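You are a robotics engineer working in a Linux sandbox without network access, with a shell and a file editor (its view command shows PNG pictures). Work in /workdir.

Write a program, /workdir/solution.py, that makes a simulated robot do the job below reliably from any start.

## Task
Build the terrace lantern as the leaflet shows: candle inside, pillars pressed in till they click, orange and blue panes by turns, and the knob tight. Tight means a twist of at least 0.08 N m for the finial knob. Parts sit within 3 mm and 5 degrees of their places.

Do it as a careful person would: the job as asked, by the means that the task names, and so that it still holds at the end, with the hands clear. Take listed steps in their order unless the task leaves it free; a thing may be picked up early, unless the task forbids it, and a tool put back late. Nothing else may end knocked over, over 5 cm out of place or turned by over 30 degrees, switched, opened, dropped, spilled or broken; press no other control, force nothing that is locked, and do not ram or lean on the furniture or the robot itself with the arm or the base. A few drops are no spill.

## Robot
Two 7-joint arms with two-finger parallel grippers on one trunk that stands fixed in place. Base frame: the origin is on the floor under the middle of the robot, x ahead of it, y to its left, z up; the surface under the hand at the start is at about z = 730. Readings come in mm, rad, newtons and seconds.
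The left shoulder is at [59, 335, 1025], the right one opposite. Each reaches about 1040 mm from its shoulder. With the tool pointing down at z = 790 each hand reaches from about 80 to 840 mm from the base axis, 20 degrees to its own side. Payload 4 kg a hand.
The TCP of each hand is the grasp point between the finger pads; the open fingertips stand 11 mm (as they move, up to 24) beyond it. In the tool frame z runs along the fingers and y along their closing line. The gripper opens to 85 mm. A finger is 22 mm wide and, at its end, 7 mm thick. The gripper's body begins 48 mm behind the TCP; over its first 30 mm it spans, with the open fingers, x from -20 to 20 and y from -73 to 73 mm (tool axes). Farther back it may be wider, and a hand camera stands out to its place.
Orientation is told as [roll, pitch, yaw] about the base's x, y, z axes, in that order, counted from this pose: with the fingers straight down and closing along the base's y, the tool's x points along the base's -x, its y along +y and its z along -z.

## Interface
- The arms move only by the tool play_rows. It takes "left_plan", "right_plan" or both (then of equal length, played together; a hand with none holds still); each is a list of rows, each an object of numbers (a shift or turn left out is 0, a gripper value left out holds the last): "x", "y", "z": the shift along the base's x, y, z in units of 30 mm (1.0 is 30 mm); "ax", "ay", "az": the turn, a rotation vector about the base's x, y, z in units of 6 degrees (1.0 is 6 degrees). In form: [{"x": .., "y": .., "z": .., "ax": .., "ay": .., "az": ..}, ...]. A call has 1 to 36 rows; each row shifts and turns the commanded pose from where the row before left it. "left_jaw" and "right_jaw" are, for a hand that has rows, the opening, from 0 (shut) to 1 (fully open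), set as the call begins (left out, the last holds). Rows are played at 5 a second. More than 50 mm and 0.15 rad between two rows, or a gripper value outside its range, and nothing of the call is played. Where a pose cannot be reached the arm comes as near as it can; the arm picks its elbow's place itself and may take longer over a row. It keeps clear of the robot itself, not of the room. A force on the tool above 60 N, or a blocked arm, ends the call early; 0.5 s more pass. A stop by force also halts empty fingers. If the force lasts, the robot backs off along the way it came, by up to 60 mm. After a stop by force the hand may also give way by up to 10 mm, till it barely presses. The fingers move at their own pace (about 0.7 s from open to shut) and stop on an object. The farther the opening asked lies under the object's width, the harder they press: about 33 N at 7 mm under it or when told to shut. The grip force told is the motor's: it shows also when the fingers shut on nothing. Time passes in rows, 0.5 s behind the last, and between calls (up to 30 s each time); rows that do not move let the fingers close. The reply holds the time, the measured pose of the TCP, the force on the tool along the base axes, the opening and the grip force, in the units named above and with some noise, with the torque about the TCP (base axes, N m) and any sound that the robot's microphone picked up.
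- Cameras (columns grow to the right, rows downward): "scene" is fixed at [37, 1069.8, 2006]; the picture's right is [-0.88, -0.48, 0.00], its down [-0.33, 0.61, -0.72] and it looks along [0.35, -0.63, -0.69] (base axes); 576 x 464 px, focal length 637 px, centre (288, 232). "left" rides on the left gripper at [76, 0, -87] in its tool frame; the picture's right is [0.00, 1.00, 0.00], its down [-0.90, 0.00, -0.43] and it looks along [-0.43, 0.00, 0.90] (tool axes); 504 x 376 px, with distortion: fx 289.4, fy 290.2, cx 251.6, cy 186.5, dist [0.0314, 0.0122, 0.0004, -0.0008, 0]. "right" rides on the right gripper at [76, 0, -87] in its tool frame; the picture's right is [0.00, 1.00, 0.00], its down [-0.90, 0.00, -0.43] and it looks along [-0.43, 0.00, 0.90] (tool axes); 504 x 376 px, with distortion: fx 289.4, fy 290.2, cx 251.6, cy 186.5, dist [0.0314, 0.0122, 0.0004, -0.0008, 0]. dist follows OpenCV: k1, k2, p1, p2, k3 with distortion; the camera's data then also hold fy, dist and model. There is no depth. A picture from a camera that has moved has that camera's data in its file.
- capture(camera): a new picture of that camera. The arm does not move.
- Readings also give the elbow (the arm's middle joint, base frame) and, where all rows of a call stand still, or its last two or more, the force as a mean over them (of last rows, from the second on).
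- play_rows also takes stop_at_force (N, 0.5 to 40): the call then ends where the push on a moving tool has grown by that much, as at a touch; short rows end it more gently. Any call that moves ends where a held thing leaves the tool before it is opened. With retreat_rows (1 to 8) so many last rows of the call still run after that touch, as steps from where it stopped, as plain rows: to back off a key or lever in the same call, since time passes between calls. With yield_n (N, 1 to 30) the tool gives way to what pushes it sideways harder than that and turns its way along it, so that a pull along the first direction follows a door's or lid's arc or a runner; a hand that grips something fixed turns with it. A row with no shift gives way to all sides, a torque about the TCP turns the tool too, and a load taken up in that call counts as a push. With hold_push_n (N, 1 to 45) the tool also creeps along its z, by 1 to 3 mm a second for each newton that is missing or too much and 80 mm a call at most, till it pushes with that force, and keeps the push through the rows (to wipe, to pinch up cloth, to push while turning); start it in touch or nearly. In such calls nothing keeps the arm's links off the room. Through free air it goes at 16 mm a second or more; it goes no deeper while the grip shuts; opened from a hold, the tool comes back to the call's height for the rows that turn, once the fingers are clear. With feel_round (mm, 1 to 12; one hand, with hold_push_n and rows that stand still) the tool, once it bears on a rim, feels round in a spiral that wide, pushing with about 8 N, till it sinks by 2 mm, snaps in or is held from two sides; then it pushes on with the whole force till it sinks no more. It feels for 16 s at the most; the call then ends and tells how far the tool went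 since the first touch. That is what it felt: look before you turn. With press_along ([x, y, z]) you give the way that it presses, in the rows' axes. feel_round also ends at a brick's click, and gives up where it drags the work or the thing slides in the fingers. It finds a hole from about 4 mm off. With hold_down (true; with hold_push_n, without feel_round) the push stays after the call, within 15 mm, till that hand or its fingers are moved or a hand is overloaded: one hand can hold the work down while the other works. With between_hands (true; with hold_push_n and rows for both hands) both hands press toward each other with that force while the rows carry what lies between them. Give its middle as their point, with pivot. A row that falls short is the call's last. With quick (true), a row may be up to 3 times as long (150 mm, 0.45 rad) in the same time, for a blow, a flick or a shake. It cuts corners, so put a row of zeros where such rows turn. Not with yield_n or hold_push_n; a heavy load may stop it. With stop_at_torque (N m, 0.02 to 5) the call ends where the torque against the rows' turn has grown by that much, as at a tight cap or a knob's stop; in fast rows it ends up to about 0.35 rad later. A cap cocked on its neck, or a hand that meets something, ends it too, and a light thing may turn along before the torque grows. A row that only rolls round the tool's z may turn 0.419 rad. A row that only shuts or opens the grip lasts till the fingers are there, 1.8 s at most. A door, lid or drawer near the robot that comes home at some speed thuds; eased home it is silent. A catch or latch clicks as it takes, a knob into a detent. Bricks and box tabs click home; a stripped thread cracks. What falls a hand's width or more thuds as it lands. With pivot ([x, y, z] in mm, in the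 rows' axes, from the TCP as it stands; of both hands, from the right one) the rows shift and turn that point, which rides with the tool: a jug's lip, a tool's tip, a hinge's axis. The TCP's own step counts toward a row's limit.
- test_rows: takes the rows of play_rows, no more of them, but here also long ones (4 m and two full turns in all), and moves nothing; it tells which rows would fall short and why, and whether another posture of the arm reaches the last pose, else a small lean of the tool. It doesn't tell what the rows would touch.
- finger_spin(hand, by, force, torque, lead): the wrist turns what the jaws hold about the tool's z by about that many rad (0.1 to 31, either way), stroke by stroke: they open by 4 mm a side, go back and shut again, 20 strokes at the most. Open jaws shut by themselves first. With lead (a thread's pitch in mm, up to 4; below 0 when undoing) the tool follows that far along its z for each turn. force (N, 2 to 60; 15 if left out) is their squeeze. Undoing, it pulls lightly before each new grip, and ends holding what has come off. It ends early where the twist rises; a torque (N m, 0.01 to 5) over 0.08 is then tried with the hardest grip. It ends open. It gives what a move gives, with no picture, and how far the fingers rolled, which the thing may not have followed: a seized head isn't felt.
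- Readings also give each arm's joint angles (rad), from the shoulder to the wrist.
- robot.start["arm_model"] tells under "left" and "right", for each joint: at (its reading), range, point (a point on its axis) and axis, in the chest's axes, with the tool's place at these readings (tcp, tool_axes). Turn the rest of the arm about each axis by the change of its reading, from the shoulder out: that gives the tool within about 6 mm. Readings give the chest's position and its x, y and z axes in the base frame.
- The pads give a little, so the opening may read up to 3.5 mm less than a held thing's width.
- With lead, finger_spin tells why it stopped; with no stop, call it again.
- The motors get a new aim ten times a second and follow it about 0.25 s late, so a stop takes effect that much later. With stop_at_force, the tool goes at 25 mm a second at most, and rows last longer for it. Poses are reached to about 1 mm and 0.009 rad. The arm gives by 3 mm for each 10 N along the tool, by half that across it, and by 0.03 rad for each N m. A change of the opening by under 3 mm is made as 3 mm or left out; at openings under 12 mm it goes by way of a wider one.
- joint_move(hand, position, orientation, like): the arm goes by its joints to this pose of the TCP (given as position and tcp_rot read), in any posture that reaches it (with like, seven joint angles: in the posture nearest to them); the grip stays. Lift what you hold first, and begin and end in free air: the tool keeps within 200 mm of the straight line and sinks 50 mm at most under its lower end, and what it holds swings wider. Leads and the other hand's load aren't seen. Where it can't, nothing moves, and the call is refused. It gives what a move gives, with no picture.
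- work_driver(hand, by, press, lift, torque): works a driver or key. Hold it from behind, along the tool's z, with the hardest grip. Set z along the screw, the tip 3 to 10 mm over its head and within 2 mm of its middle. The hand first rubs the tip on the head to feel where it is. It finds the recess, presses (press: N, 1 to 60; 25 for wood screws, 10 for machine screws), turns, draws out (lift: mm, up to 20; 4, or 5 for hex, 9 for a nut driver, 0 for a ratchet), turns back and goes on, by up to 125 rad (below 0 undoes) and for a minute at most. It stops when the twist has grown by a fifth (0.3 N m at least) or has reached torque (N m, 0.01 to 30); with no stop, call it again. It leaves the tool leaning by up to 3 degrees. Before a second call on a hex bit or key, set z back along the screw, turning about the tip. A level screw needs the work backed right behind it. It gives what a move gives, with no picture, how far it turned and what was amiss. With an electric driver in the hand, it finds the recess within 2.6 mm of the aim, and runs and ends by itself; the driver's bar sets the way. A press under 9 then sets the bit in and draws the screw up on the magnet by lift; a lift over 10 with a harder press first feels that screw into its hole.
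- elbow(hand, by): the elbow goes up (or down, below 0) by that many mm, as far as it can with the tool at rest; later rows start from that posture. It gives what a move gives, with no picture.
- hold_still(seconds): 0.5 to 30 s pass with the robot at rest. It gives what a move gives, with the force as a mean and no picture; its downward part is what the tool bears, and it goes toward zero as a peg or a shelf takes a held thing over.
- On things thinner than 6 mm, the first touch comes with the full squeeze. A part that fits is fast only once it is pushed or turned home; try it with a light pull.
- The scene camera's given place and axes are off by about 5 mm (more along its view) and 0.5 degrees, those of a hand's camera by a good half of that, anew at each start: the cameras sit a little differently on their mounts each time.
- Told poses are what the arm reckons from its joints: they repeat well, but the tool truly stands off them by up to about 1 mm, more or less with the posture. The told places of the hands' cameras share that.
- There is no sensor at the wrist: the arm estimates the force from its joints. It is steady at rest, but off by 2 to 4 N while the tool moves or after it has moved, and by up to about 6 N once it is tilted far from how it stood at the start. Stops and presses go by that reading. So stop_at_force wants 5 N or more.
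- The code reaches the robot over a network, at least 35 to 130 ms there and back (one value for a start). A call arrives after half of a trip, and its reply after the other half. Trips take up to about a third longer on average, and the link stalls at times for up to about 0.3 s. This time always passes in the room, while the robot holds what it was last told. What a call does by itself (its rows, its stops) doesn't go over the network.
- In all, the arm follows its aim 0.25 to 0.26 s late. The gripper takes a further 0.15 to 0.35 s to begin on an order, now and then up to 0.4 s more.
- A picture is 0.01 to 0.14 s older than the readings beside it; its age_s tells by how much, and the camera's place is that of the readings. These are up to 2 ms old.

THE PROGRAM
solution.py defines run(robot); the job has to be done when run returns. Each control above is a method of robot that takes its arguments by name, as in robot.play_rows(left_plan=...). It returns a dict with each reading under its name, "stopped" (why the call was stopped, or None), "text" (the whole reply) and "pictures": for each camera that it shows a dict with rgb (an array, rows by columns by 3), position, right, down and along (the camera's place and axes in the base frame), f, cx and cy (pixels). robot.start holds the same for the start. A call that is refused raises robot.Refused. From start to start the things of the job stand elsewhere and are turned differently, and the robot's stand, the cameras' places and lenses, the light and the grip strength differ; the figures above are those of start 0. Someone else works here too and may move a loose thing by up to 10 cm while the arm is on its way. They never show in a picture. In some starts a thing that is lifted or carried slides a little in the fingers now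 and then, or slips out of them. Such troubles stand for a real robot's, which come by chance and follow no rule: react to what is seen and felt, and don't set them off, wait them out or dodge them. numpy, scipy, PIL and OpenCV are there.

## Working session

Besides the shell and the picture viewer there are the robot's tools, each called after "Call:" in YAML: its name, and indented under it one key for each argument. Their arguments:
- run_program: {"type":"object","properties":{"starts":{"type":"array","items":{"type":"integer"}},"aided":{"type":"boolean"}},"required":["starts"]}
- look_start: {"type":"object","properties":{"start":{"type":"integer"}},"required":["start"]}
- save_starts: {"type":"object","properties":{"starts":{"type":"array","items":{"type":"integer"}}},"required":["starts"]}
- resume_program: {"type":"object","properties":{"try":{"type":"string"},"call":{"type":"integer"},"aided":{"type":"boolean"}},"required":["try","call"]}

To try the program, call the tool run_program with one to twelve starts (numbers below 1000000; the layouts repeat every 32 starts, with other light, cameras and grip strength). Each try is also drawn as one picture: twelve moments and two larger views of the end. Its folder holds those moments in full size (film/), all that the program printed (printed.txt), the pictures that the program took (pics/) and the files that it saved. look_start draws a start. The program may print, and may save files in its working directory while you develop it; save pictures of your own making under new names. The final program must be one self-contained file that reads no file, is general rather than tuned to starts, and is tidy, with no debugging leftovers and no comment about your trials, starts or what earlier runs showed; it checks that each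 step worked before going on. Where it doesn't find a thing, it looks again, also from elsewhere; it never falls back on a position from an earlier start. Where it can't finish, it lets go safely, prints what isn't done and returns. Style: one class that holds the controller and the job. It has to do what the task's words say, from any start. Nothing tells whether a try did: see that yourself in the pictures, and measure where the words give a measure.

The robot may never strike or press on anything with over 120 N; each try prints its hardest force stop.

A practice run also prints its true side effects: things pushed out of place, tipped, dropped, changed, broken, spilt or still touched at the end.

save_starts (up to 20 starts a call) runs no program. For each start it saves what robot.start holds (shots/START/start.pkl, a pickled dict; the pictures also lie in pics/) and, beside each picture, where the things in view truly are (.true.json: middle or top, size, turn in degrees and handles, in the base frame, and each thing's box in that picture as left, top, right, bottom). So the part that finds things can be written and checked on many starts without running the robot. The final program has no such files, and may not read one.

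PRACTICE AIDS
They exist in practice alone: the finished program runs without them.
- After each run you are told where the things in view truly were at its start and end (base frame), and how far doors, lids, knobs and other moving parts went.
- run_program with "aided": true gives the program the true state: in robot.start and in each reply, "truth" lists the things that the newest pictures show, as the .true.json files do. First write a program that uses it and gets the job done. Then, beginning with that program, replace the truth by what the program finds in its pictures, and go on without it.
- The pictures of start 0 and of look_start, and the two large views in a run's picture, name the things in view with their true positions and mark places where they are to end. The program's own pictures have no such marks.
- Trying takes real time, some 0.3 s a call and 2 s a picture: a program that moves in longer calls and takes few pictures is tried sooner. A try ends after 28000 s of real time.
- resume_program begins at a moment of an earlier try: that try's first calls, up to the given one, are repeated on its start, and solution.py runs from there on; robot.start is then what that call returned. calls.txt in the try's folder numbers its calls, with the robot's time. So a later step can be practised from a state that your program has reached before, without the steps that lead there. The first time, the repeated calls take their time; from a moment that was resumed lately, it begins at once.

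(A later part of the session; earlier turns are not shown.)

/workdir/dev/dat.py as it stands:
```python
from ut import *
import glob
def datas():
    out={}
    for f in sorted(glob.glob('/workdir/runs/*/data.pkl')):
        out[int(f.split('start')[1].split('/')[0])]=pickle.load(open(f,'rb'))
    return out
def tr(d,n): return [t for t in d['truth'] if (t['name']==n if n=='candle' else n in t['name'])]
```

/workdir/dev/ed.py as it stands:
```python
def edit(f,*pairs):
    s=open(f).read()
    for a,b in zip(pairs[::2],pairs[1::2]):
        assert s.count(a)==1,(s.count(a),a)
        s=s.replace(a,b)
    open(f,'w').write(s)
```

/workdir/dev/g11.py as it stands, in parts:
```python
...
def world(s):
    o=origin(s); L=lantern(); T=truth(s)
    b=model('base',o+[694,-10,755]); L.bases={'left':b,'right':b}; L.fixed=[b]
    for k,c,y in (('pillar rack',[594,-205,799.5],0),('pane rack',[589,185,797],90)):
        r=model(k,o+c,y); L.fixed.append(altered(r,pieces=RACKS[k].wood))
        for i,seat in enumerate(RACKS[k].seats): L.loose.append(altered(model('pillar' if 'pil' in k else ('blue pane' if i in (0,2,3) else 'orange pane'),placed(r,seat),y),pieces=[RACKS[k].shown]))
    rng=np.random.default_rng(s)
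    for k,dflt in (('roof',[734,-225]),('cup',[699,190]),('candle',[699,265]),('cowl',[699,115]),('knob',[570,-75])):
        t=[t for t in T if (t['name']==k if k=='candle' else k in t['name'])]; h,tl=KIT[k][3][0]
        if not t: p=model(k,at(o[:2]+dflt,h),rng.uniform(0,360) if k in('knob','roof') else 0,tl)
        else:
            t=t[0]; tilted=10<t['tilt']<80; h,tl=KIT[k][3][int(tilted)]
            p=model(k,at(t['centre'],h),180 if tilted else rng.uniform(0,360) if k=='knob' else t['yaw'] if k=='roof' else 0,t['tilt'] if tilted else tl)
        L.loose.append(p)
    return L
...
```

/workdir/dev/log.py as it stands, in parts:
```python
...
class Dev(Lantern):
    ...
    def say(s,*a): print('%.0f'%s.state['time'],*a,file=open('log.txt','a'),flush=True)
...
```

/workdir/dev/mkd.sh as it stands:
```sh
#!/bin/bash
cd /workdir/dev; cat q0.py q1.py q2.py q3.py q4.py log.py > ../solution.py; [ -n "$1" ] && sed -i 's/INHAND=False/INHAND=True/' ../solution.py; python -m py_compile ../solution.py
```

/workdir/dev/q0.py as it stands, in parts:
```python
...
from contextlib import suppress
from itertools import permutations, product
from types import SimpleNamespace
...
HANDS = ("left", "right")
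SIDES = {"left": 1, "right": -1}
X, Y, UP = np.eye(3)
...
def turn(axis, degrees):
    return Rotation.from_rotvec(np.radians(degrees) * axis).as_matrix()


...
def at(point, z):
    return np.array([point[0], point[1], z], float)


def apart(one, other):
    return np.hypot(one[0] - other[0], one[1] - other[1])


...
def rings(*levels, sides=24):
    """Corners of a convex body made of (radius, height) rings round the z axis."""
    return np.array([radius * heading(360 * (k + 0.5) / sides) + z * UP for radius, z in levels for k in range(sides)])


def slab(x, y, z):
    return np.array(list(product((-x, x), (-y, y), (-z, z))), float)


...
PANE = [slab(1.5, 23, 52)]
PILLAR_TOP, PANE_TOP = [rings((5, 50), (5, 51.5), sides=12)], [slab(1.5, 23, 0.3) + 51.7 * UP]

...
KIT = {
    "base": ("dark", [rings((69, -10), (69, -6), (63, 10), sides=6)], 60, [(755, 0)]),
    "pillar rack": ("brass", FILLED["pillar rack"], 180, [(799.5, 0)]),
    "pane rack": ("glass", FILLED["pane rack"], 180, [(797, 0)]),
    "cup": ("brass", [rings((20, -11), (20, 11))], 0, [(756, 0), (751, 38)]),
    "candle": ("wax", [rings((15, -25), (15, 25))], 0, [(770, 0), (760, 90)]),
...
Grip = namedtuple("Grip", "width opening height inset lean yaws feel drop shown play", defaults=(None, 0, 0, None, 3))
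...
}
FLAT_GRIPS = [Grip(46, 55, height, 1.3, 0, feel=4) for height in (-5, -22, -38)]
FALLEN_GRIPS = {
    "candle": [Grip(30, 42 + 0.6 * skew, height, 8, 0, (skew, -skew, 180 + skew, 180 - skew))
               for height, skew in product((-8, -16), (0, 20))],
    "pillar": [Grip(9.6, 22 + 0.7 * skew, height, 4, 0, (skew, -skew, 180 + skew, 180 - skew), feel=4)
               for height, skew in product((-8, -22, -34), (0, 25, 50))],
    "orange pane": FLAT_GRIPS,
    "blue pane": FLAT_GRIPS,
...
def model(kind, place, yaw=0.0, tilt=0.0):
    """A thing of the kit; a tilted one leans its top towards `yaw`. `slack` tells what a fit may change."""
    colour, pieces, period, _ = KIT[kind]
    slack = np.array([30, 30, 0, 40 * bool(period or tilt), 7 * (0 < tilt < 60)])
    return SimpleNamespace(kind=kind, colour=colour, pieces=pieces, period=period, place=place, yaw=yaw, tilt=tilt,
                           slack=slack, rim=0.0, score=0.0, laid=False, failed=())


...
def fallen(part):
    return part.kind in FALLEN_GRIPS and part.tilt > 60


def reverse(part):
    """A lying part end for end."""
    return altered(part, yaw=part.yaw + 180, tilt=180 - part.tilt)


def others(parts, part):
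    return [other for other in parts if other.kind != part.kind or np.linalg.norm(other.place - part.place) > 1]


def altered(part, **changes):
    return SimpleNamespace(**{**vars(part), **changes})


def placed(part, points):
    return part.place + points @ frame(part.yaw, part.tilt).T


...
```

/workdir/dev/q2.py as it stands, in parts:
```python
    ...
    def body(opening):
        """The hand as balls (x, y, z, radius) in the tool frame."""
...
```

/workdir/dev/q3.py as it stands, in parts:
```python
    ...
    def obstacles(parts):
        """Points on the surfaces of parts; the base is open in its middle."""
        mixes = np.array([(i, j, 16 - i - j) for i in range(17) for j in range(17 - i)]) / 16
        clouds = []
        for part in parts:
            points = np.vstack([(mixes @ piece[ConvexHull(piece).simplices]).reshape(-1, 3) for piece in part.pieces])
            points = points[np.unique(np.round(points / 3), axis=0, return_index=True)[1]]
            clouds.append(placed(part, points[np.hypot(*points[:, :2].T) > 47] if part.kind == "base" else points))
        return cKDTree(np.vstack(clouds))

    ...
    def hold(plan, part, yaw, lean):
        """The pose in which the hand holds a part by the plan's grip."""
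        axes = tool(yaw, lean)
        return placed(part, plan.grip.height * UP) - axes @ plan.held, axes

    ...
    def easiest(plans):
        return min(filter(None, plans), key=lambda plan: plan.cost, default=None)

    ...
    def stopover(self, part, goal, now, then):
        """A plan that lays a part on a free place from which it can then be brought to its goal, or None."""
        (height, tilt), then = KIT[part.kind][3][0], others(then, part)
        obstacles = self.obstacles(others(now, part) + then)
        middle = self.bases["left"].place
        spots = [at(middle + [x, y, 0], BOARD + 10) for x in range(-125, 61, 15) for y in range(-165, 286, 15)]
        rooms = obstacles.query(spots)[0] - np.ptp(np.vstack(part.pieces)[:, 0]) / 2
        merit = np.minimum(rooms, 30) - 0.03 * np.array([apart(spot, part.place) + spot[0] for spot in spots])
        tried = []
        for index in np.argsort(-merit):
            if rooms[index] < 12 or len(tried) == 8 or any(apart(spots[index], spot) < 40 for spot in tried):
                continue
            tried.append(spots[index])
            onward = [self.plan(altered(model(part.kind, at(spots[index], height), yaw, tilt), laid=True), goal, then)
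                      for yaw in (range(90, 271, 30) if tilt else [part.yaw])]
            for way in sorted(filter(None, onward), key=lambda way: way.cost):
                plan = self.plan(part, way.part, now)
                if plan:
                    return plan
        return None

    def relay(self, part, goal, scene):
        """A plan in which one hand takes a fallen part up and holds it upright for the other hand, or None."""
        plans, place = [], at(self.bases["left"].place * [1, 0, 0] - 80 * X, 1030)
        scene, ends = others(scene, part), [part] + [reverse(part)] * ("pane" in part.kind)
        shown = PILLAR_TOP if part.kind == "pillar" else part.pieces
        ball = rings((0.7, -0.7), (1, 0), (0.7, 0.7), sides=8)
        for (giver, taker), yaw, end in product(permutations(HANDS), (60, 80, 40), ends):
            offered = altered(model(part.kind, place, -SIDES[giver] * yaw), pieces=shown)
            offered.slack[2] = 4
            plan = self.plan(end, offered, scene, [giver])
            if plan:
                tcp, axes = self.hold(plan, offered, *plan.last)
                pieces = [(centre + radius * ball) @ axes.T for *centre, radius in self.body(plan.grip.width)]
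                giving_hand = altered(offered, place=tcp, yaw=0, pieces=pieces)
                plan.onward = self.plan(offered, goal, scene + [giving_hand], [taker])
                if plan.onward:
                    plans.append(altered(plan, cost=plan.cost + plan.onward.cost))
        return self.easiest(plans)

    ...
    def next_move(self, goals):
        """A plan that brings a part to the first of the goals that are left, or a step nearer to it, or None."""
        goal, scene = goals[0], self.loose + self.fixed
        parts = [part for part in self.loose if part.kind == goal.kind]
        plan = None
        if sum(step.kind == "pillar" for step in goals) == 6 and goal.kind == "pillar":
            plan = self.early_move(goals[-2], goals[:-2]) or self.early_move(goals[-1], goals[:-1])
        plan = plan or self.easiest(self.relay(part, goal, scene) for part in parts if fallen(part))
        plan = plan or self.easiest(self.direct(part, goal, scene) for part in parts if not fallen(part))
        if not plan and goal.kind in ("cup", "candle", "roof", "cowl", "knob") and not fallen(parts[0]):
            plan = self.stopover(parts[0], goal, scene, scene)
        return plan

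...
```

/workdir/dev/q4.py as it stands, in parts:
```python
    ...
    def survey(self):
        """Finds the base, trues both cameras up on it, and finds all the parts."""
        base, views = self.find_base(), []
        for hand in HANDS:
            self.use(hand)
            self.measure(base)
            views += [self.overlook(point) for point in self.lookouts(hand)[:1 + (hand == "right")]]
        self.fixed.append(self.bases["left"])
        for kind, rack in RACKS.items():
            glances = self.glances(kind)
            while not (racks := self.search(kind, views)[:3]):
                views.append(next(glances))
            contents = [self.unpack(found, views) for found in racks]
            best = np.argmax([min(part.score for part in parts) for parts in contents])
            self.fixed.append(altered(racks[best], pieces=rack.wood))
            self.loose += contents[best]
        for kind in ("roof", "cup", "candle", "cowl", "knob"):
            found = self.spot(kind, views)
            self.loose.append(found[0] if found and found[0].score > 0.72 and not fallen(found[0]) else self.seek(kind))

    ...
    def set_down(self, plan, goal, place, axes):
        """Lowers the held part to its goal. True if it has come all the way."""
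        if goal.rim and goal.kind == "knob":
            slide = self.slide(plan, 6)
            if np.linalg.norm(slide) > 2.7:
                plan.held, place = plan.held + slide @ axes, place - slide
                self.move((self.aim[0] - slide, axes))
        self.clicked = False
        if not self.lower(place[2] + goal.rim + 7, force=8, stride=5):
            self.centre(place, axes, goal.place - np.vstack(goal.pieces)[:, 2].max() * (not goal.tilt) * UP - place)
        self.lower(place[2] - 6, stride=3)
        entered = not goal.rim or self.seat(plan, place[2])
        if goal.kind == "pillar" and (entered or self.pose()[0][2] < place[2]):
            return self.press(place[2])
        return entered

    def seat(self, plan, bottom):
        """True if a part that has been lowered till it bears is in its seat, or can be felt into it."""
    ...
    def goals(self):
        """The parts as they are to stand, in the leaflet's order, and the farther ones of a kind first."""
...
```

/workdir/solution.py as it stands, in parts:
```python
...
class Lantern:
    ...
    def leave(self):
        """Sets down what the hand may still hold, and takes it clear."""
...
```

```bash
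cd /workdir/dev; python - <<'E'
from ed import edit
edit('q3.py','''            points = points[np.unique(np.round(points / 3), axis=0, return_index=True)[1]]
''','''            points = points[np.unique(np.round(points / 3) @ [1, 1e3, 1e6], return_index=True)[1]]
''')
edit('q0.py','''PILLAR_TOP, PANE_TOP =''','''CLEATS = [(slab(5, 14, 4.5) + [65, 0, -5.5]) @ turn(UP, angle) for angle in (0, 120, 240)]  # they hold the base
PILLAR_TOP, PANE_TOP =''')
edit('q4.py','''        self.fixed.append(self.bases["left"])
''','''        self.fixed.append(altered(self.bases["left"], pieces=base.pieces + CLEATS))
''')
edit('g11.py',"L.fixed=[b]","L.fixed=[altered(b,pieces=b.pieces+CLEATS)]")
E
cat > g44.py <<'E'
import sys
from g11 import *
# which offered poses serve: per kind, base x, lying yaw
def one(L,end,goal,scene,giver,taker,place,yaw):
    shown = PILLAR_TOP if end.kind == "pillar" else end.pieces
    ball = rings((0.7, -0.7), (1, 0), (0.7, 0.7), sides=8)
    offered = altered(model(end.kind, place, -SIDES[giver] * yaw), pieces=shown)
    plan = L.plan(end, offered, scene, [giver])
    if not plan: return '-'
    tcp, axes = L.hold(plan, offered, *plan.last)
    pieces = [(centre + radius * ball) @ axes.T for *centre, radius in L.body(plan.grip.width)]
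    return '+' if L.plan(offered, goal, scene + [altered(offered, place=tcp, yaw=0, pieces=pieces)], [taker]) else 'o'
for s in (0,):
  for kind,z,i in (('pillar',750,4),('orange pane',746.5,9)):
    L=world(s); b=L.bases['left'].place; G=L.goals()
    for g in G[:i+1]:
        k=[p for p in L.loose if p.kind==g.kind][0]; L.loose=others(L.loose,k)
    L.fixed+=G[:i]; L.loose=[p for p in L.loose if p.kind not in('knob','cowl')]
    for y in ((0,30,90) if kind=='pillar' else (0,90,120,150)):
        p=model(kind,at(b+[-115,-15,0],z),y,90); sc=L.loose+L.fixed
        ends=[p]+[reverse(p)]*('pane' in kind)
        for pl in ([614,0,1030],[680,0,1030],[740,0,1030]):
            print(kind,y,pl,*[g[0]+':'+'|'.join(''.join(one(L,e,G[i],sc,g,t,np.array(pl,float),yw) for yw in (0,20,40,60,80,100,120,160,200,220,240,260,280)) for e in ends) for g,t in permutations(HANDS)])
E
time python g44.py
```

```text
pillar 0 [614, 0, 1030] l:ooooo++------ r:ooooo++------
pillar 0 [680, 0, 1030] l:ooooo+------- r:ooooo+-------
pillar 0 [740, 0, 1030] l:ooooo-------- r:ooooo--------
pillar 30 [614, 0, 1030] l:ooooo++------ r:ooooo++------
pillar 30 [680, 0, 1030] l:ooooo+------- r:ooooo+-------
pillar 30 [740, 0, 1030] l:ooooo-------- r:ooooo--------
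pillar 90 [614, 0, 1030] l:++o++oo------ r:ooooo++------
pillar 90 [680, 0, 1030] l:oooooo------- r:ooooo+-------
pillar 90 [740, 0, 1030] l:oooo+-------- r:ooooo--------
orange pane 0 [614, 0, 1030] l:oooooo+------|oo-oo-------- r:+oooo+o------|oo-oo--------
orange pane 0 [680, 0, 1030] l:oooooo-------|o-+++-------- r:ooooo+-------|o-ooo--------
orange pane 0 [740, 0, 1030] l:oooo+--------|o-+++-------- r:ooo++--------|o-ooo--------
orange pane 90 [614, 0, 1030] l:oo-oo--------|ooooooo------ r:++ooo+-------|ooooooo------
orange pane 90 [680, 0, 1030] l:o-ooo--------|ooooo+------- r:ooooo+-------|oooooo-------
orange pane 90 [740, 0, 1030] l:o-oo+--------|ooo++-------- r:ooo++--------|ooo++--------
orange pane 120 [614, 0, 1030] l:oo-oo--------|ooooooo------ r:ooooooo------|++ooooo------
orange pane 120 [680, 0, 1030] l:o-ooo--------|oooooo------- r:oooooo-------|oooooo-------
orange pane 120 [740, 0, 1030] l:o-o++--------|oooo+-------- r:ooooo--------|ooo++--------
orange pane 150 [614, 0, 1030] l:oo-oo--------|oooooo+------ r:ooooooo------|++ooo+o------
orange pane 150 [680, 0, 1030] l:o-+++--------|oooooo------- r:oooooo-------|ooooo+-------
orange pane 150 [740, 0, 1030] l:o-+++--------|oooo+-------- r:ooooo--------|ooo++--------
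real	1m7.635s
user	1m37.410s
sys	0m1.745s
```

```bash
cd /workdir/dev; python - <<'E'
from ed import edit
edit('q3.py','''        plans, place = [], at(self.bases["left"].place * [1, 0, 0] - 80 * X, 1030)
        scene, ends = others(scene, part), [part] + [reverse(part)] * ("pane" in part.kind)
''','''        plans, scene, ends = [], others(scene, part), [part] + [reverse(part)] * ("pane" in part.kind)
        places = [np.array([self.bases["left"].place[0] - back, 0, 1030]) for back in (80, 0)]
''','''        for (giver, taker), yaw, end in product(permutations(HANDS), (60, 80, 40), ends):
''','''        for (giver, taker), place, yaw, end in product(permutations(HANDS), places, range(20, 101, 20), ends):
''',
'''        (height, tilt), then = KIT[part.kind][3][0], others(then, part)
        obstacles = self.obstacles(others(now, part) + then)
''','''        height, tilt = next(rest for rest in KIT[part.kind][3] if rest[1] or not fallen(part))
        then, fetch = others(then, part), self.relay if fallen(part) else self.plan
        obstacles = self.obstacles(others(now, part) + then)
''',
'''            onward = [self.plan(altered(model(part.kind, at(spots[index], height), yaw, tilt), laid=True), goal, then)
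                      for yaw in (range(90, 271, 30) if tilt else [part.yaw])]
            for way in sorted(filter(None, onward), key=lambda way: way.cost):
                plan = self.plan(part, way.part, now)
                if plan:
                    return plan
        return None
''','''            ways = []
            for yaw in range(90, 271, 30) if tilt else [part.yaw]:
                laid = altered(model(part.kind, at(spots[index], height), yaw, tilt), laid=True)
                fits = obstacles.query(self.obstacles([laid]).data)[0].min() > 8
                if fits and (plan := self.plan(part, laid, now)) and (onward := fetch(laid, goal, then)):
                    ways.append(altered(plan, cost=onward.cost))
            if ways:
                return self.easiest(ways)
        return None
''',
'''        plan = plan or self.easiest(self.relay(part, goal, scene) for part in parts if fallen(part))
''','''        for part in filter(fallen, parts):
            ways = [lambda: self.relay(part, goal, scene), lambda: self.stopover(part, goal, scene, scene)]
        plan = plan or self.easiest(self.relay(part, goal, scene) for part in parts if fallen(part))
''')
edit('q3.py','''        for part in filter(fallen, parts):
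            ways = [lambda: self.relay(part, goal, scene), lambda: self.stopover(part, goal, scene, scene)]
        plan = plan or self.easiest(self.relay(part, goal, scene) for part in parts if fallen(part))
''','''        for part in filter(fallen, parts):
            plan = plan or len(part.failed) < 2 and self.relay(part, goal, scene)
            plan = plan or self.stopover(part, goal, scene, scene) or self.relay(part, goal, scene)
''')
edit('q0.py','''FLAT_GRIPS = [Grip(46, 55, height, 1.3, 0, feel=4) for height in (-5, -22, -38)]
''','''FLAT_GRIPS = [Grip(46, 55, height, 1.3, 0, feel=4) for height in (-5, -22, -38)]
''','''    "pillar": [Grip(9.6, 22 + 0.7 * skew, height, 4, 0, (skew, -skew, 180 + skew, 180 - skew), feel=4)
               for height, skew in product((-8, -22, -34), (0, 25, 50))],
''','''    "pillar": [Grip(9.6, 22 + 0.7 * skew, height, 4, 0, (skew, -skew, 180 + skew, 180 - skew), feel=4, play=play)
               for (height, play), skew in product(((-8, 3), (-22, 3), (-34, 3), (14, 4), (38, 4)), (0, 25, 50))],
''')
E
cat > g41.py <<'E'
import sys
from g11 import *
rng=np.random.default_rng(0)
for kind,z,n in (('pillar',750,40),('orange pane',746.5,30)):
  res=[]
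  while len(res)<n:
    s=int(rng.integers(32)); L=world(s); b=L.bases['left'].place; G=L.goals()
    idx=[i for i,g in enumerate(G) if g.kind==kind]; i=int(rng.choice(idx))
    for g in G[:i+1]:
        k=[p for p in L.loose if p.kind==g.kind][0]; L.loose=others(L.loose,k)
    L.fixed+=G[:i]
    p=model(kind,at(b+[rng.uniform(-140,60),rng.uniform(-200,200),0],z),rng.uniform(0,360),90)
    ob=L.obstacles(L.loose+L.fixed); pts=placed(p,np.array([(0,y,zz) for zz in range(-50,51,10) for y in ((-22,0,22) if 'pane' in kind else (0,))]))
    if ob.query(pts)[0].min()<6 or apart(p.place,b)<70: continue
    sc=L.loose+L.fixed+[p]
    t=time.time(); r=L.relay(p,G[i],sc); q=r or L.stopover(p,G[i],sc,sc); g=q or L.plan(p,altered(p),sc) or 'pane' in kind and L.plan(reverse(p),reverse(p),sc); res.append((bool(r),bool(q),bool(g)))
    if not r: print(kind[:3],s,'rel',(p.place-b)[:2].round(),'yaw %.0f'%p.yaw,'clear %.0f'%ob.query(pts)[0].min(),res[-1][1:],'%.0fs'%(time.time()-t),flush=True)
  print(kind,np.mean(res,axis=0))
E
time timeout 560 python g41.py
```

```text
pil 2 rel [-32. -80.] yaw 152 clear 15 (True, True) 32s
pil 13 rel [ 38. 174.] yaw 129 clear 34 (True, True) 22s
pil 28 rel [  -6. -120.] yaw 339 clear 8 (True, True) 8s
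pil 1 rel [-119.   52.] yaw 334 clear 14 (True, True) 23s
pil 14 rel [ 15. 191.] yaw 212 clear 44 (True, True) 94s
pil 17 rel [-102. -173.] yaw 278 clear 10 (False, False) 6s
pil 17 rel [ 35. 177.] yaw 94 clear 12 (True, True) 102s
pil 20 rel [-43. 200.] yaw 279 clear 21 (False, False) 9s
pillar [0.8  0.95 0.95]
ora 26 rel [-103.  -32.] yaw 136 clear 6 (False, True) 3s
ora 23 rel [ 12. 142.] yaw 48 clear 22 (True, True) 35s
ora 15 rel [ 57. 127.] yaw 45 clear 25 (False, True) 15s
ora 11 rel [ -27. -123.] yaw 276 clear 8 (False, True) 25s
ora 28 rel [ 20. 134.] yaw 275 clear 13 (False, True) 7s
real	9m20.013s
user	11m39.401s
sys	0m11.444s
```

```bash
cd /workdir/dev; python - <<'E'
from ed import edit
edit('q3.py','''            ways = []
            for yaw in range(90, 271, 30) if tilt else [part.yaw]:
                laid = altered(model(part.kind, at(spots[index], height), yaw, tilt), laid=True)
                fits = obstacles.query(self.obstacles([laid]).data)[0].min() > 8
                if fits and (plan := self.plan(part, laid, now)) and (onward := fetch(laid, goal, then)):
                    ways.append(altered(plan, cost=onward.cost))
            if ways:
                return self.easiest(ways)
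        return None
''','''            rests = [altered(model(part.kind, at(spots[index], height), yaw, tilt), laid=True) for yaw in yaws]
            clear = [rest for rest in rests if obstacles.query(self.obstacles([rest]).data)[0].min() > 8]
            plans = sorted(filter(None, (self.plan(part, rest, now) for rest in clear)), key=lambda plan: plan.cost)
            ways = (altered(plan, cost=onward.cost) for plan in plans if (onward := fetch(plan.goal, goal, then)))
            if way := next(ways, None) if fallen(part) else self.easiest(ways):
                return way
        return None
''','''        then, fetch = others(then, part), self.relay if fallen(part) else self.plan
''','''        yaws = range(0, 360, 30) if tilt else [part.yaw]
        then, fetch = others(then, part), self.relay if fallen(part) else self.plan
''')
edit('q0.py','''FLAT_GRIPS = [Grip(46, 55, height, 1.3, 0, feel=4) for height in (-5, -22, -38)]
''','''FLAT_GRIPS = [Grip(46, 55, height, 1.3, 0, feel=4, play=3 + (height > 0)) for height in (-5, -22, -38, 22, 38)]
''','''feel=4, play=play)
               for (height, play), skew in product(((-8, 3), (-22, 3), (-34, 3), (14, 4), (38, 4)), (0, 25, 50))],
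''','''feel=4, play=3 + (height > 0))
               for height, skew in product((-8, -22, -34, 14, 38), (0, 25, 50))],
''')
E
sed -i "s/(('pillar',750,40),('orange pane',746.5,30))/[(('pillar',750,40),('orange pane',746.5,30))[int(sys.argv[1])]]/" g41.py
export OMP_NUM_THREADS=1 OPENBLAS_NUM_THREADS=1
(timeout 560 python g41.py 1 > /tmp/p1.txt &) ; timeout 300 python g11.py v $(seq 0 31) | sed -E 's/ [0-9]+s / /' > /tmp/new.txt; mkdir -p /tmp/o; cp q?.py /tmp/o/; sleep 200; cat /tmp/p1.txt; wc -l /tmp/new.txt
```

```text
ora 20 rel [ 47. 126.] yaw 1 clear 35 (False, True) 26s
ora 13 rel [ 38. 174.] yaw 129 clear 12 (True, True) 8s
ora 27 rel [  19. -108.] yaw 19 clear 18 (True, True) 8s
ora 30 rel [ 59. 180.] yaw 166 clear 77 (False, True) 54s
ora 5 rel [  6. 171.] yaw 348 clear 25 (False, True) 53s
ora 27 rel [ 33. 192.] yaw 345 clear 51 (True, True) 44s
ora 11 rel [ 55. 156.] yaw 296 clear 56 (False, True) 76s
ora 15 rel [-15. 184.] yaw 133 clear 9 (True, True) 14s
ora 14 rel [ 15. 191.] yaw 212 clear 33 (False, True) 46s
32 /tmp/new.txt
```

```bash
cd /workdir/dev; export OMP_NUM_THREADS=1 OPENBLAS_NUM_THREADS=1; cp old/v036/q?.py .; cp /tmp/o/q0.py /tmp/q0new.py; grep CLEATS /tmp/o/q0.py >> q0.py; sed -i 's/L.fixed=\[altered(b,pieces=b.pieces+CLEATS)\]/L.fixed=[b]/' g11.py; (timeout 550 python g11.py v $(seq 0 15) | sed -E 's/ [0-9]+s / /' > /tmp/old0.txt &); timeout 550 python g11.py v $(seq 16 31) | sed -E 's/ [0-9]+s / /' > /tmp/old1.txt; sleep 15; cp /tmp/o/q?.py .; sed -i 's/L.fixed=\[b\]/L.fixed=[altered(b,pieces=b.pieces+CLEATS)]/' g11.py; cat /tmp/old0.txt /tmp/old1.txt > /tmp/old.txt; python - <<'E'
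for a,b in zip(open('/tmp/old.txt'),open('/tmp/new.txt')):
    A,B=a.split(),b.split()
    if A!=B: print(A[0],[x for x in A if x not in B],'->',[x for x in B if x not in A])
E
wc -l /tmp/old.txt; cat /tmp/p1.txt | tail -3
```

```text
0 /tmp/old.txt
ora 11 rel [ 55. 156.] yaw 296 clear 56 (False, True) 76s
ora 15 rel [-15. 184.] yaw 133 clear 9 (True, True) 14s
ora 14 rel [ 15. 191.] yaw 212 clear 33 (False, True) 46sTraceback (most recent call last):
Traceback (most recent call last):
  File "/workdir/dev/g11.py", line 1, in <module>
    from off import *
  File "/workdir/dev/off.py", line 4, in <module>
    exec(''.join(open('/workdir/dev/'+f).read() for f in ('q0.py','q1.py','q2.py','q3.py','q4.py') if glob.glob('/workdir/dev/'+f)),ns)
    ~~~~^^^^^^^^^^^^^^^^^^^^^^^^^^^^^^^^^^^^^^^^^^^^^^^^^^^^^^^^^^^^^^^^^^^^^^^^^^^^^^^^^^^^^^^^^^^^^^^^^^^^^^^^^^^^^^^^^^^^^^^^^^^^^^^
  File "<string>", line 215
    def pose(self, hand=None):
IndentationError: unexpected indent
  File "/workdir/dev/g11.py", line 1, in <module>
    from off import *
  File "/workdir/dev/off.py", line 4, in <module>
    exec(''.join(open('/workdir/dev/'+f).read() for f in ('q0.py','q1.py','q2.py','q3.py','q4.py') if glob.glob('/workdir/dev/'+f)),ns)
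    ~~~~^^^^^^^^^^^^^^^^^^^^^^^^^^^^^^^^^^^^^^^^^^^^^^^^^^^^^^^^^^^^^^^^^^^^^^^^^^^^^^^^^^^^^^^^^^^^^^^^^^^^^^^^^^^^^^^^^^^^^^^^^^^^^^^
  File "<string>", line 215
    def pose(self, hand=None):
IndentationError: unexpected indent
```

```bash
cd /workdir/dev; export OMP_NUM_THREADS=1 OPENBLAS_NUM_THREADS=1; diff -q q0.py /tmp/o/q0.py; mkdir -p /tmp/oldv; cp old/v036/q?.py off.py dat.py g11.py /tmp/oldv/; cd /tmp/oldv; sed -i "s#/workdir/dev/'+f#/tmp/oldv/'+f#g" off.py; sed -i 's/L.fixed=\[altered(b,pieces=b.pieces+CLEATS)\]/L.fixed=[b]/' g11.py; (timeout 550 python g11.py v $(seq 0 15) | sed -E 's/ [0-9]+s / /' > /tmp/old0.txt &); timeout 550 python g11.py v $(seq 16 31) | sed -E 's/ [0-9]+s / /' > /tmp/old1.txt; sleep 20; cat /tmp/old0.txt /tmp/old1.txt > /tmp/old.txt; python - <<'E'
for a,b in zip(open('/tmp/old.txt'),open('/tmp/new.txt')):
    A,B=a.split(),b.split()
    if A!=B: print(A[0],[x for x in A if x not in B],'->',[x for x in B if x not in A])
E
wc -l /tmp/old.txt
```

```text
0 /tmp/old.txtTraceback (most recent call last):
Traceback (most recent call last):
  File "/tmp/oldv/g11.py", line 1, in <module>
    from off import *
  File "/tmp/oldv/off.py", line 1, in <module>
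    from dat import *
  File "/tmp/oldv/dat.py", line 1, in <module>
    from ut import *
ModuleNotFoundError: No module named 'ut'
  File "/tmp/oldv/g11.py", line 1, in <module>
    from off import *
  File "/tmp/oldv/off.py", line 1, in <module>
    from dat import *
  File "/tmp/oldv/dat.py", line 1, in <module>
    from ut import *
ModuleNotFoundError: No module named 'ut'
```

```bash
cd /tmp/oldv; export OMP_NUM_THREADS=1 OPENBLAS_NUM_THREADS=1 PYTHONPATH=/workdir/dev; (timeout 550 python g11.py v $(seq 0 15) | sed -E 's/ [0-9]+s / /' > /tmp/old0.txt &); timeout 550 python g11.py v $(seq 16 31) | sed -E 's/ [0-9]+s / /' > /tmp/old1.txt; sleep 20; cat /tmp/old0.txt /tmp/old1.txt > /tmp/old.txt; python - <<'E'
for a,b in zip(open('/tmp/old.txt'),open('/tmp/new.txt')):
    A,B=a.split(),b.split()
    if A!=B: print(A[0],[x for x in A if x not in B],'->',[x for x in B if x not in A])
E
wc -l /tmp/old.txt
```

```text
0 /tmp/old.txtTraceback (most recent call last):
  File "/tmp/oldv/g11.py", line 1, in <module>
    from off import *
  File "/tmp/oldv/off.py", line 1, in <module>
    from dat import *
  File "/tmp/oldv/dat.py", line 1, in <module>
    from ut import *
  File "/workdir/dev/ut.py", line 1, in <module>
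    import pickle,json,numpy as np,cv2
ModuleNotFoundError: No module named 'cv2'
Traceback (most recent call last):
  File "/tmp/oldv/g11.py", line 1, in <module>
    from off import *
  File "/tmp/oldv/off.py", line 1, in <module>
    from dat import *
  File "/tmp/oldv/dat.py", line 1, in <module>
    from ut import *
  File "/workdir/dev/ut.py", line 1, in <module>
    import pickle,json,numpy as np,cv2
ModuleNotFoundError: No module named 'cv2'
```

```bash
cd /tmp/oldv; cp /workdir/dev/ut.py .; export OMP_NUM_THREADS=1 OPENBLAS_NUM_THREADS=1; python g11.py v 0 | cut -c1-80 || exit; (timeout 500 python g11.py v $(seq 0 15) | sed -E 's/ [0-9]+s / /' > /tmp/old0.txt &); timeout 500 python g11.py v $(seq 16 31) | sed -E 's/ [0-9]+s / /' > /tmp/old1.txt; sleep 20; cat /tmp/old0.txt /tmp/old1.txt > /tmp/old.txt; python - <<'E'
for a,b in zip(open('/tmp/old.txt'),open('/tmp/new.txt')):
    A,B=a.split(),b.split()
    if A!=B: print(A[0],[x for x in A if x not in B],'->',[x for x in B if x not in A])
E
wc -l /tmp/old.txt
```

```text
0 10s cup:l-45/20>-30(2) can:l-15/20>-30(1) pil:l-45/20>-30(1) pil:l-45/25>-45(4
0 ['~cow:l0/30>45/2(13)'] -> ['~cow:l0/30>45/2(1)']
3 ['~kno:l-149/6>-30(9)'] -> ['~kno:l-149/6>-30(1)']
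4 ['~cow:r0/40>60/9(6)', '~kno:r70/6>-90(35)'] -> ['~cow:r0/40>60/9(3)', '~kno:r70/6>-90(3)']
5 ['~cup:l0/30>-30/-10(11)', '~cow:r0/40>45/10(6)'] -> ['~cup:l0/30>-30/-10(2)', '~cow:r0/40>45/10(3)']
6 ['~cow:l-30/30>0(14)'] -> ['~cow:l-30/30>0(3)']
7 ['~cow:r0/50>45/9(5)'] -> ['~cow:r0/50>45/9(8)']
9 ['~kno:r133/0>-30(17)'] -> ['~kno:r133/0>-30(1)']
10 ['~kno:r-16/6>150(14)'] -> ['~kno:r-16/6>150(1)']
11 ['~cow:l-30/30>0(15)', '~kno:l-134/12>0(20)'] -> ['~cow:l-30/30>0(3)', '~kno:l-134/12>0(3)']
13 ['~cup:l0/40>-15/0(5)', '~kno:r131/0>-30(17)'] -> ['~cup:l0/40>-15/0(1)', '~kno:r131/0>-30(1)']
14 ['~kno:r119/6>-30(14)', '~cow:l0/40>-60/7(5)'] -> ['~kno:r119/6>-30(1)', '~cow:l0/40>-60/7(4)']
15 ['~cow:l0/30>45/1(13)'] -> ['~cow:l0/30>45/1(6)']
16 ['~cup:l0/50>-15/8(3)'] -> ['~cup:l0/50>-15/8(1)']
17 ['~kno:r124/12>-30(23)', 'pil:l-30/20>-15(5)'] -> ['~kno:l94/6>-60(1)']
19 ['~cow:r15/30>0(18)'] -> ['~cow:r15/30>0(6)']
20 ['~cow:l0/45>-60/6(11)'] -> ['~cow:l0/45>-60/6(12)']
22 ['~cow:r0/50>45/9(6)'] -> ['~cow:r0/50>45/9(1)']
23 ['~cup:l0/30>-15/-4(8)'] -> ['~cup:l0/30>-15/-4(4)']
24 ['~cow:r0/45>45/10(6)'] -> ['~cow:r0/45>45/10(1)']
25 ['~kno:l-122/6>-30(16)'] -> ['~kno:l-122/6>-30(1)']
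26 ['~cow:r0/50>45/9(6)'] -> ['~cow:r0/50>45/9(4)']
27 ['~cup:l0/35>15/1(7)'] -> ['~cup:l0/35>15/1(8)']
28 ['~kno:r127/16>0(13)'] -> ['~kno:r127/16>0(3)']
29 ['~cow:l-30/30>0(14)', '~kno:l-162/0>-30(14)', 'kno:r-30/50>165/-40(5)'] -> ['~cow:l-30/30>0(3)', '~kno:r108/6>-90(3)', 'kno:r0/50>-180/-40(3)']
30 ['~kno:l-95/6>-30(7)'] -> ['~kno:l-95/6>-30(1)']
31 ['~kno:r145/0>-30(17)', 'pil:l-30/20>-15(6)', 'kno:l-30/50>135/-40(1)'] -> ['pil:l-30/20>-15(2)', '~kno:r145/0>-30(1)', 'kno:l-30/50>135/-40(5)']
32 /tmp/old.txt
```

```bash
cd /workdir/dev; python - <<'E'
from ed import edit
edit('q4.py','''        entered = not goal.rim or self.seat(plan, place[2])
        if goal.kind == "pillar" and''','''        if not goal.rim:
            return True
        entered = self.seat(plan, place[2])
        if goal.kind == "pillar" and''')
E
cat x4.py; ls x*.py; sed -n '/def stopover/,/def stroke/p' q3.py
```

```text
class Drop(Dev):
    def goals(s):
        g=super().goals(); return g[:2]+[g[2],g[5],g[7],g[9],g[13],g[12]]
    def early_move(s,*a): return None
    def tighten(s): pass
    def build(s,goals):
        s.DROP={'candle':[(20,-130,805,0,35)],'pillar':[(60,-120,835,0,0),(-110,10,835,0,-15),(60,130,835,0,12)],'orange pane':[(-60,-135,868,70,15)],'blue pane':[(-115,-10,868,-30,-15),(40,150,868,40,15)]}
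        for g in goals:
            if g.kind!='cup' and s.DROP[g.kind]:
                k=s.DROP; s.DROP={g.kind:[k[g.kind].pop(0)]}
            else: k=None
            try: super().build([g])
            except (Trouble,Defeat) as e:
                s.say('TROUBLE GIVEUP',g.kind,e); s.leave()
                pass
            if k: s.DROP=k
def run(robot):
    Drop(robot).run()
x1.py
x2.py
x3.py
x4.py
x5.py
x6.py
x7.py
x8.py
    def stopover(self, part, goal, now, then):
        """A plan that lays a part on a free place from which it can then be brought to its goal, or None."""
        height, tilt = next(rest for rest in KIT[part.kind][3] if rest[1] or not fallen(part))
        yaws = range(0, 360, 30) if tilt else [part.yaw]
        then, fetch = others(then, part), self.relay if fallen(part) else self.plan
        obstacles = self.obstacles(others(now, part) + then)
        middle = self.bases["left"].place
        spots = [at(middle + [x, y, 0], BOARD + 10) for x in range(-125, 61, 15) for y in range(-165, 286, 15)]
        rooms = obstacles.query(spots)[0] - np.ptp(np.vstack(part.pieces)[:, 0]) / 2
        merit = np.minimum(rooms, 30) - 0.03 * np.array([apart(spot, part.place) + spot[0] for spot in spots])
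        tried = []
        for index in np.argsort(-merit):
            if rooms[index] < 12 or len(tried) == 8 or any(apart(spots[index], spot) < 40 for spot in tried):
                continue
            tried.append(spots[index])
            rests = [altered(model(part.kind, at(spots[index], height), yaw, tilt), laid=True) for yaw in yaws]
            clear = [rest for rest in rests if obstacles.query(self.obstacles([rest]).data)[0].min() > 8]
            plans = sorted(filter(None, (self.plan(part, rest, now) for rest in clear)), key=lambda plan: plan.cost)
            ways = (altered(plan, cost=onward.cost) for plan in plans if (onward := fetch(plan.goal, goal, then)))
            if way := next(ways, None) if fallen(part) else self.easiest(ways):
                return way
        return None

    def relay(self, part, goal, scene):
        """A plan in which one hand takes a fallen part up and holds it upright for the other hand, or None."""
        plans, scene, ends = [], others(scene, part), [part] + [reverse(part)] * ("pane" in part.kind)
        places = [np.array([self.bases["left"].place[0] - back, 0, 1030]) for back in (80, 0)]
        shown = PILLAR_TOP if part.kind == "pillar" else part.pieces
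        ball = rings((0.7, -0.7), (1, 0), (0.7, 0.7), sides=8)
        for (giver, taker), place, yaw, end in product(permutations(HANDS), places, range(20, 101, 20), ends):
            offered = altered(model(part.kind, place, -SIDES[giver] * yaw), pieces=shown)
            offered.slack[2] = 4
            plan = self.plan(end, offered, scene, [giver])
            if plan:
                tcp, axes = self.hold(plan, offered, *plan.last)
                pieces = [(centre + radius * ball) @ axes.T for *centre, radius in self.body(plan.grip.width)]
                giving_hand = altered(offered, place=tcp, yaw=0, pieces=pieces)
                plan.onward = self.plan(offered, goal, scene + [giving_hand], [taker])
                if plan.onward:
                    plans.append(altered(plan, cost=plan.cost + plan.onward.cost))
        return self.easiest(plans)

    def early_move(self, goal, before):
        """A plan that fetches a part from where the parts to be fitted before it would bar the way, or None."""
        part = next(part for part in self.loose if part.kind == goal.kind)
        if part.laid:
            return None
        then = [other for other in self.loose if all(other.kind != step.kind for step in before)] + self.fixed + before
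        plan = self.direct(part, goal, then) or self.stopover(part, goal, then, then)
        return None if plan and plan.cost < 18 else self.stopover(part, goal, self.loose + self.fixed, then)

    def next_move(self, goals):
        """A plan that brings a part to the first of the goals that are left, or a step nearer to it, or None."""
        goal, scene = goals[0], self.loose + self.fixed
        parts = [part for part in self.loose if part.kind == goal.kind]
        plan = None
        if sum(step.kind == "pillar" for step in goals) == 6 and goal.kind == "pillar":
            plan = self.early_move(goals[-2], goals[:-2]) or self.early_move(goals[-1], goals[:-1])
        for part in filter(fallen, parts):
            plan = plan or len(part.failed) < 2 and self.relay(part, goal, scene)
            plan = plan or self.stopover(part, goal, scene, scene) or self.relay(part, goal, scene)
        plan = plan or self.easiest(self.direct(part, goal, scene) for part in parts if not fallen(part))
        if not plan and goal.kind in ("cup", "candle", "roof", "cowl", "knob") and not fallen(parts[0]):
            plan = self.stopover(parts[0], goal, scene, scene)
        return plan

    def stroke(self, knob):
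```

```bash
cd /workdir/dev; python - <<'E'
from ed import edit
edit('q3.py','''            ways = (altered(plan, cost=onward.cost) for plan in plans if (onward := fetch(plan.goal, goal, then)))
            if way := next(ways, None) if fallen(part) else self.easiest(ways):
                return way
''','''            ways = ((onward.cost, plan) for plan in plans if (onward := fetch(plan.goal, goal, then)))
            if ways := list(islice(ways, 1 if fallen(part) else None)):
                return min(ways, key=lambda way: way[0])[1]
''')
edit('q0.py','from itertools import permutations, product','from itertools import islice, permutations, product')
E
cat > x9.py <<'E'

class Drop(Dev):
    def goals(s):
        g=super().goals(); return [g[2],g[5],g[7],g[9],g[13]]
    def early_move(s,*a): return None
    def tighten(s): pass
    def relay(s,part,goal,scene):
        if not part.laid and part.failed==() and s.force: return None
        return super().relay(part,goal,scene)
    def build(s,goals):
        s.DROP={'pillar':[(-85,-30,835,0,-10),(50,-120,835,0,0),(60,130,835,0,12)],'orange pane':[(-60,-135,868,70,15)],'blue pane':[(-115,-10,868,-30,-15)]}
        for i,g in enumerate(goals):
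            s.force=i in (0,3)
            k=s.DROP; s.DROP={g.kind:[k[g.kind].pop(0)]}
            try: super().build([g])
            except (Trouble,Defeat) as e:
                s.say('TROUBLE GIVEUP',g.kind,e); s.leave()
            s.DROP=k
def run(robot):
    Drop(robot).run()
E
export OMP_NUM_THREADS=1 OPENBLAS_NUM_THREADS=1; (timeout 500 python g11.py v $(seq 0 15) | sed -E 's/ [0-9]+s / /' > /tmp/new0.txt &); timeout 500 python g11.py v $(seq 16 31) | sed -E 's/ [0-9]+s / /' > /tmp/new1.txt; sleep 20; cat /tmp/new0.txt /tmp/new1.txt > /tmp/new.txt; python - <<'E'
for a,b in zip(open('/tmp/old.txt'),open('/tmp/new.txt')):
    A,B=a.split(),b.split()
    if A!=B: print(A[0],[x for x in A if x not in B],'->',[x for x in B if x not in A])
E
wc -l /tmp/new.txt; ./mkd.sh; cat x9.py >> ../solution.py
```

```text
32 /tmp/new.txt
```

Call:
run_program:
  starts: [96,104,99,109]
  aided: true

```text
start 96: the program ran to its end; ended at 723 s after 411 calls; force stops 0; side effects: none; picture: runs/037_start96/film.png
truly, at the start (base frame, mm): candle cup middle [699.0, 190.0, 756.0], turned -90.0 degrees; candle middle [699.0, 265.0, 770.0], turned -90.0 degrees; orange glass pane middle [589.0, 280.0, 797.0], turned 0.0 degrees; blue glass pane middle [589.0, 204.0, 797.0], turned 0.0 degrees; orange glass pane middle [589.0, 242.0, 797.0], turned 0.0 degrees; blue glass pane middle [589.0, 166.0, 797.0], turned 0.0 degrees; orange glass pane middle [589.0, 128.0, 797.0], turned 0.0 degrees; blue glass pane middle [589.0, 90.0, 797.0], turned 0.0 degrees; lantern roof middle [762.0, -218.0, 786.0], turned -63.0 degrees; copper cowl middle [508.0, 257.0, 744.0], turned -75.0 degrees; lantern pillar middle [564.0, -145.0, 799.0], turned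 -90.0 degrees; lantern pillar middle [564.0, -205.0, 799.0], turned -90.0 degrees; lantern pillar middle [564.0, -265.0, 799.0], turned -90.0 degrees; lantern pillar middle [624.0, -145.0, 799.0], turned -90.0 degrees; lantern pillar middle [624.0, -205.0, 799.0], turned -90.0 degrees; lantern pillar middle [624.0, -265.0, 799.0], turned -90.0 degrees
truly, at the end (base frame, mm): candle cup middle [699.0, 193.0, 756.0], turned -89.0 degrees; candle middle [699.0, 265.0, 770.0], turned -90.0 degrees; orange glass pane middle [589.0, 280.0, 797.0], turned 0.0 degrees; blue glass pane middle [589.0, 204.0, 797.0], turned 0.0 degrees; orange glass pane middle [589.0, 242.0, 797.0], turned 0.0 degrees; blue glass pane middle [589.0, 166.0, 797.0], turned 0.0 degrees; orange glass pane middle [668.0, 33.0, 801.0], turned 30.0 degrees; blue glass pane middle [644.0, -9.0, 801.0], turned -90.0 degrees; lantern roof middle [762.0, -218.0, 786.0], turned -63.0 degrees; copper cowl middle [508.0, 257.0, 744.0], turned -75.0 degrees; lantern pillar middle [644.0, -39.0, 804.0], turned 16.0 degrees; lantern pillar middle [564.0, -205.0, 799.0], turned -90.0 degrees; lantern pillar middle [564.0, -265.0, 799.0], turned -90.0 degrees; lantern pillar middle [744.0, 19.0, 804.0], turned 121.0 degrees; lantern pillar middle [694.0, -68.0, 804.0], turned 106.0 degrees; lantern pillar middle [624.0, -265.0, 799.0], turned -90.0 degrees

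start 104: the program ran to its end; ended at 2711 s after 932 calls; force stops 0; side effects: lantern pillar0 on the floor; picture: runs/037_start104/film.png
truly, at the start (base frame, mm): candle cup middle [571.0, 251.0, 756.0], turned -35.0 degrees; candle middle [826.0, 395.0, 770.0], turned -69.0 degrees; orange glass pane middle [639.0, 380.0, 797.0], turned 0.0 degrees; blue glass pane middle [639.0, 304.0, 797.0], turned 0.0 degrees; orange glass pane middle [639.0, 342.0, 797.0], turned 0.0 degrees; blue glass pane middle [639.0, 266.0, 797.0], turned 0.0 degrees; orange glass pane middle [639.0, 228.0, 797.0], turned 0.0 degrees; blue glass pane middle [639.0, 190.0, 797.0], turned 0.0 degrees; lantern roof middle [795.0, -127.0, 786.0], turned 2.0 degrees; copper cowl middle [749.0, 215.0, 749.0], turned -90.0 degrees; lantern pillar middle [614.0, -45.0, 799.0], turned -90.0 degrees; lantern pillar middle [614.0, -105.0, 799.0], turned -90.0 degrees; lantern pillar middle [614.0, -165.0, 799.0], turned -90.0 degrees; lantern pillar middle [674.0, -45.0, 799.0], turned -90.0 degrees; lantern pillar middle [674.0, -105.0, 799.0], turned -90.0 degrees; lantern pillar middle [674.0, -165.0, 799.0], turned -90.0 degrees
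truly, at the end (base frame, mm): candle cup middle [571.0, 251.0, 756.0], turned -35.0 degrees; candle middle [826.0, 395.0, 770.0], turned -69.0 degrees; orange glass pane middle [639.0, 443.0, 746.0], turned 0.0 degrees; blue glass pane middle [639.0, 304.0, 797.0], turned 0.0 degrees; orange glass pane middle [639.0, 342.0, 797.0], turned 0.0 degrees; blue glass pane middle [693.0, 89.0, 801.0], turned -90.0 degrees; orange glass pane middle [639.0, 228.0, 797.0], turned 0.0 degrees; blue glass pane middle [629.0, 112.0, 746.0], turned -47.0 degrees; lantern roof middle [795.0, -127.0, 786.0], turned 2.0 degrees; copper cowl middle [749.0, 215.0, 749.0], turned -90.0 degrees; lantern pillar middle [419.0, -140.0, 5.0], turned 94.0 degrees; lantern pillar middle [614.0, -165.0, 799.0], turned -90.0 degrees; lantern pillar middle [794.0, 61.0, 804.0], turned -76.0 degrees; lantern pillar middle [693.0, 119.0, 804.0], turned -90.0 degrees; finial knob middle [650.0, 77.0, 757.0], turned 81.0 degrees

start 99: the program ran to its end; ended at 1241 s after 670 calls; force stops 0; side effects: lantern pillar4 on the floor; picture: runs/037_start99/film.png
truly, at the start (base frame, mm): candle cup middle [583.0, 113.0, 756.0], turned 152.0 degrees; candle middle [670.0, 446.0, 770.0], turned -91.0 degrees; orange glass pane middle [589.0, 430.0, 797.0], turned 0.0 degrees; blue glass pane middle [589.0, 354.0, 797.0], turned 0.0 degrees; orange glass pane middle [589.0, 392.0, 797.0], turned 0.0 degrees; blue glass pane middle [589.0, 316.0, 797.0], turned 0.0 degrees; orange glass pane middle [589.0, 278.0, 797.0], turned 0.0 degrees; blue glass pane middle [589.0, 240.0, 797.0], turned 0.0 degrees; lantern roof middle [734.0, -120.0, 786.0], turned 58.0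 degrees; copper cowl middle [526.0, 290.0, 749.0], turned 78.0 degrees; lantern pillar middle [564.0, 5.0, 799.0], turned -90.0 degrees; lantern pillar middle [564.0, -55.0, 799.0], turned -90.0 degrees; lantern pillar middle [564.0, -115.0, 799.0], turned -90.0 degrees; lantern pillar middle [624.0, 5.0, 799.0], turned -90.0 degrees; lantern pillar middle [624.0, -55.0, 799.0], turned -90.0 degrees; lantern pillar middle [624.0, -115.0, 799.0], turned -90.0 degrees
truly, at the end (base frame, mm): candle cup middle [585.0, 112.0, 756.0], turned 152.0 degrees; candle middle [672.0, 445.0, 770.0], turned -91.0 degrees; orange glass pane middle [591.0, 429.0, 797.0], turned 0.0 degrees; blue glass pane middle [591.0, 353.0, 797.0], turned 0.0 degrees; orange glass pane middle [591.0, 391.0, 797.0], turned 0.0 degrees; orange glass pane middle [663.0, 246.0, 750.0], turned 14.0 degrees; blue glass pane middle [646.0, 136.0, 805.0], turned 90.0 degrees; lantern roof middle [735.0, -121.0, 786.0], turned 58.0 degrees; copper cowl middle [528.0, 289.0, 749.0], turned 78.0 degrees; lantern pillar middle [566.0, 4.0, 799.0], turned -90.0 degrees; lantern pillar middle [565.0, -55.0, 799.0], turned -90.0 degrees; lantern pillar middle [694.0, 77.0, 809.0], turned 60.0 degrees; lantern pillar middle [232.0, -169.0, 5.0], turned -99.0 degrees; finial knob middle [558.0, 51.0, 757.0], turned 98.0 degrees

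start 109: the program ran to its end; ended at 657 s after 351 calls; force stops 0; side effects: none; picture: runs/037_start109/film.png
truly, at the start (base frame, mm): candle cup middle [559.0, 332.0, 751.0], turned 10.0 degrees; candle middle [749.0, 315.0, 770.0], turned -90.0 degrees; orange glass pane middle [639.0, 330.0, 797.0], turned 0.0 degrees; blue glass pane middle [639.0, 254.0, 797.0], turned 0.0 degrees; orange glass pane middle [639.0, 292.0, 797.0], turned 0.0 degrees; blue glass pane middle [639.0, 216.0, 797.0], turned 0.0 degrees; orange glass pane middle [639.0, 178.0, 797.0], turned 0.0 degrees; blue glass pane middle [639.0, 140.0, 797.0], turned 0.0 degrees; lantern roof middle [778.0, -214.0, 786.0], turned -157.0 degrees; copper cowl middle [749.0, 165.0, 749.0], turned -90.0 degrees; lantern pillar middle [614.0, -95.0, 799.0], turned -90.0 degrees; lantern pillar middle [614.0, -155.0, 799.0], turned -90.0 degrees; lantern pillar middle [614.0, -215.0, 799.0], turned -90.0 degrees; lantern pillar middle [674.0, -95.0, 799.0], turned -90.0 degrees; lantern pillar middle [674.0, -155.0, 799.0], turned -90.0 degrees; lantern pillar middle [674.0, -215.0, 799.0], turned -90.0 degrees
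truly, at the end (base frame, mm): candle cup middle [558.0, 333.0, 750.0], turned 11.0 degrees; candle middle [749.0, 315.0, 770.0], turned -90.0 degrees; orange glass pane middle [639.0, 330.0, 797.0], turned 0.0 degrees; blue glass pane middle [639.0, 254.0, 797.0], turned 0.0 degrees; blue glass pane middle [692.0, 40.0, 801.0], turned -90.0 degrees; orange glass pane middle [718.0, 83.0, 801.0], turned 30.0 degrees; blue glass pane middle [648.0, 56.0, 746.0], turned -29.0 degrees; lantern roof middle [778.0, -214.0, 786.0], turned -157.0 degrees; copper cowl middle [749.0, 165.0, 749.0], turned -90.0 degrees; lantern pillar middle [743.0, -18.0, 804.0], turned -23.0 degrees; lantern pillar middle [693.0, 11.0, 804.0], turned -87.0 degrees; lantern pillar middle [794.0, 68.0, 804.0], turned -76.0 degrees; lantern pillar middle [653.0, 122.0, 750.0], turned 99.0 degrees; lantern pillar middle [674.0, -155.0, 799.0], turned -90.0 degrees; lantern pillar middle [674.0, -215.0, 799.0], turned -90.0 degrees; finial knob middle [634.0, -37.0, 757.0], turned 135.0 degrees
```

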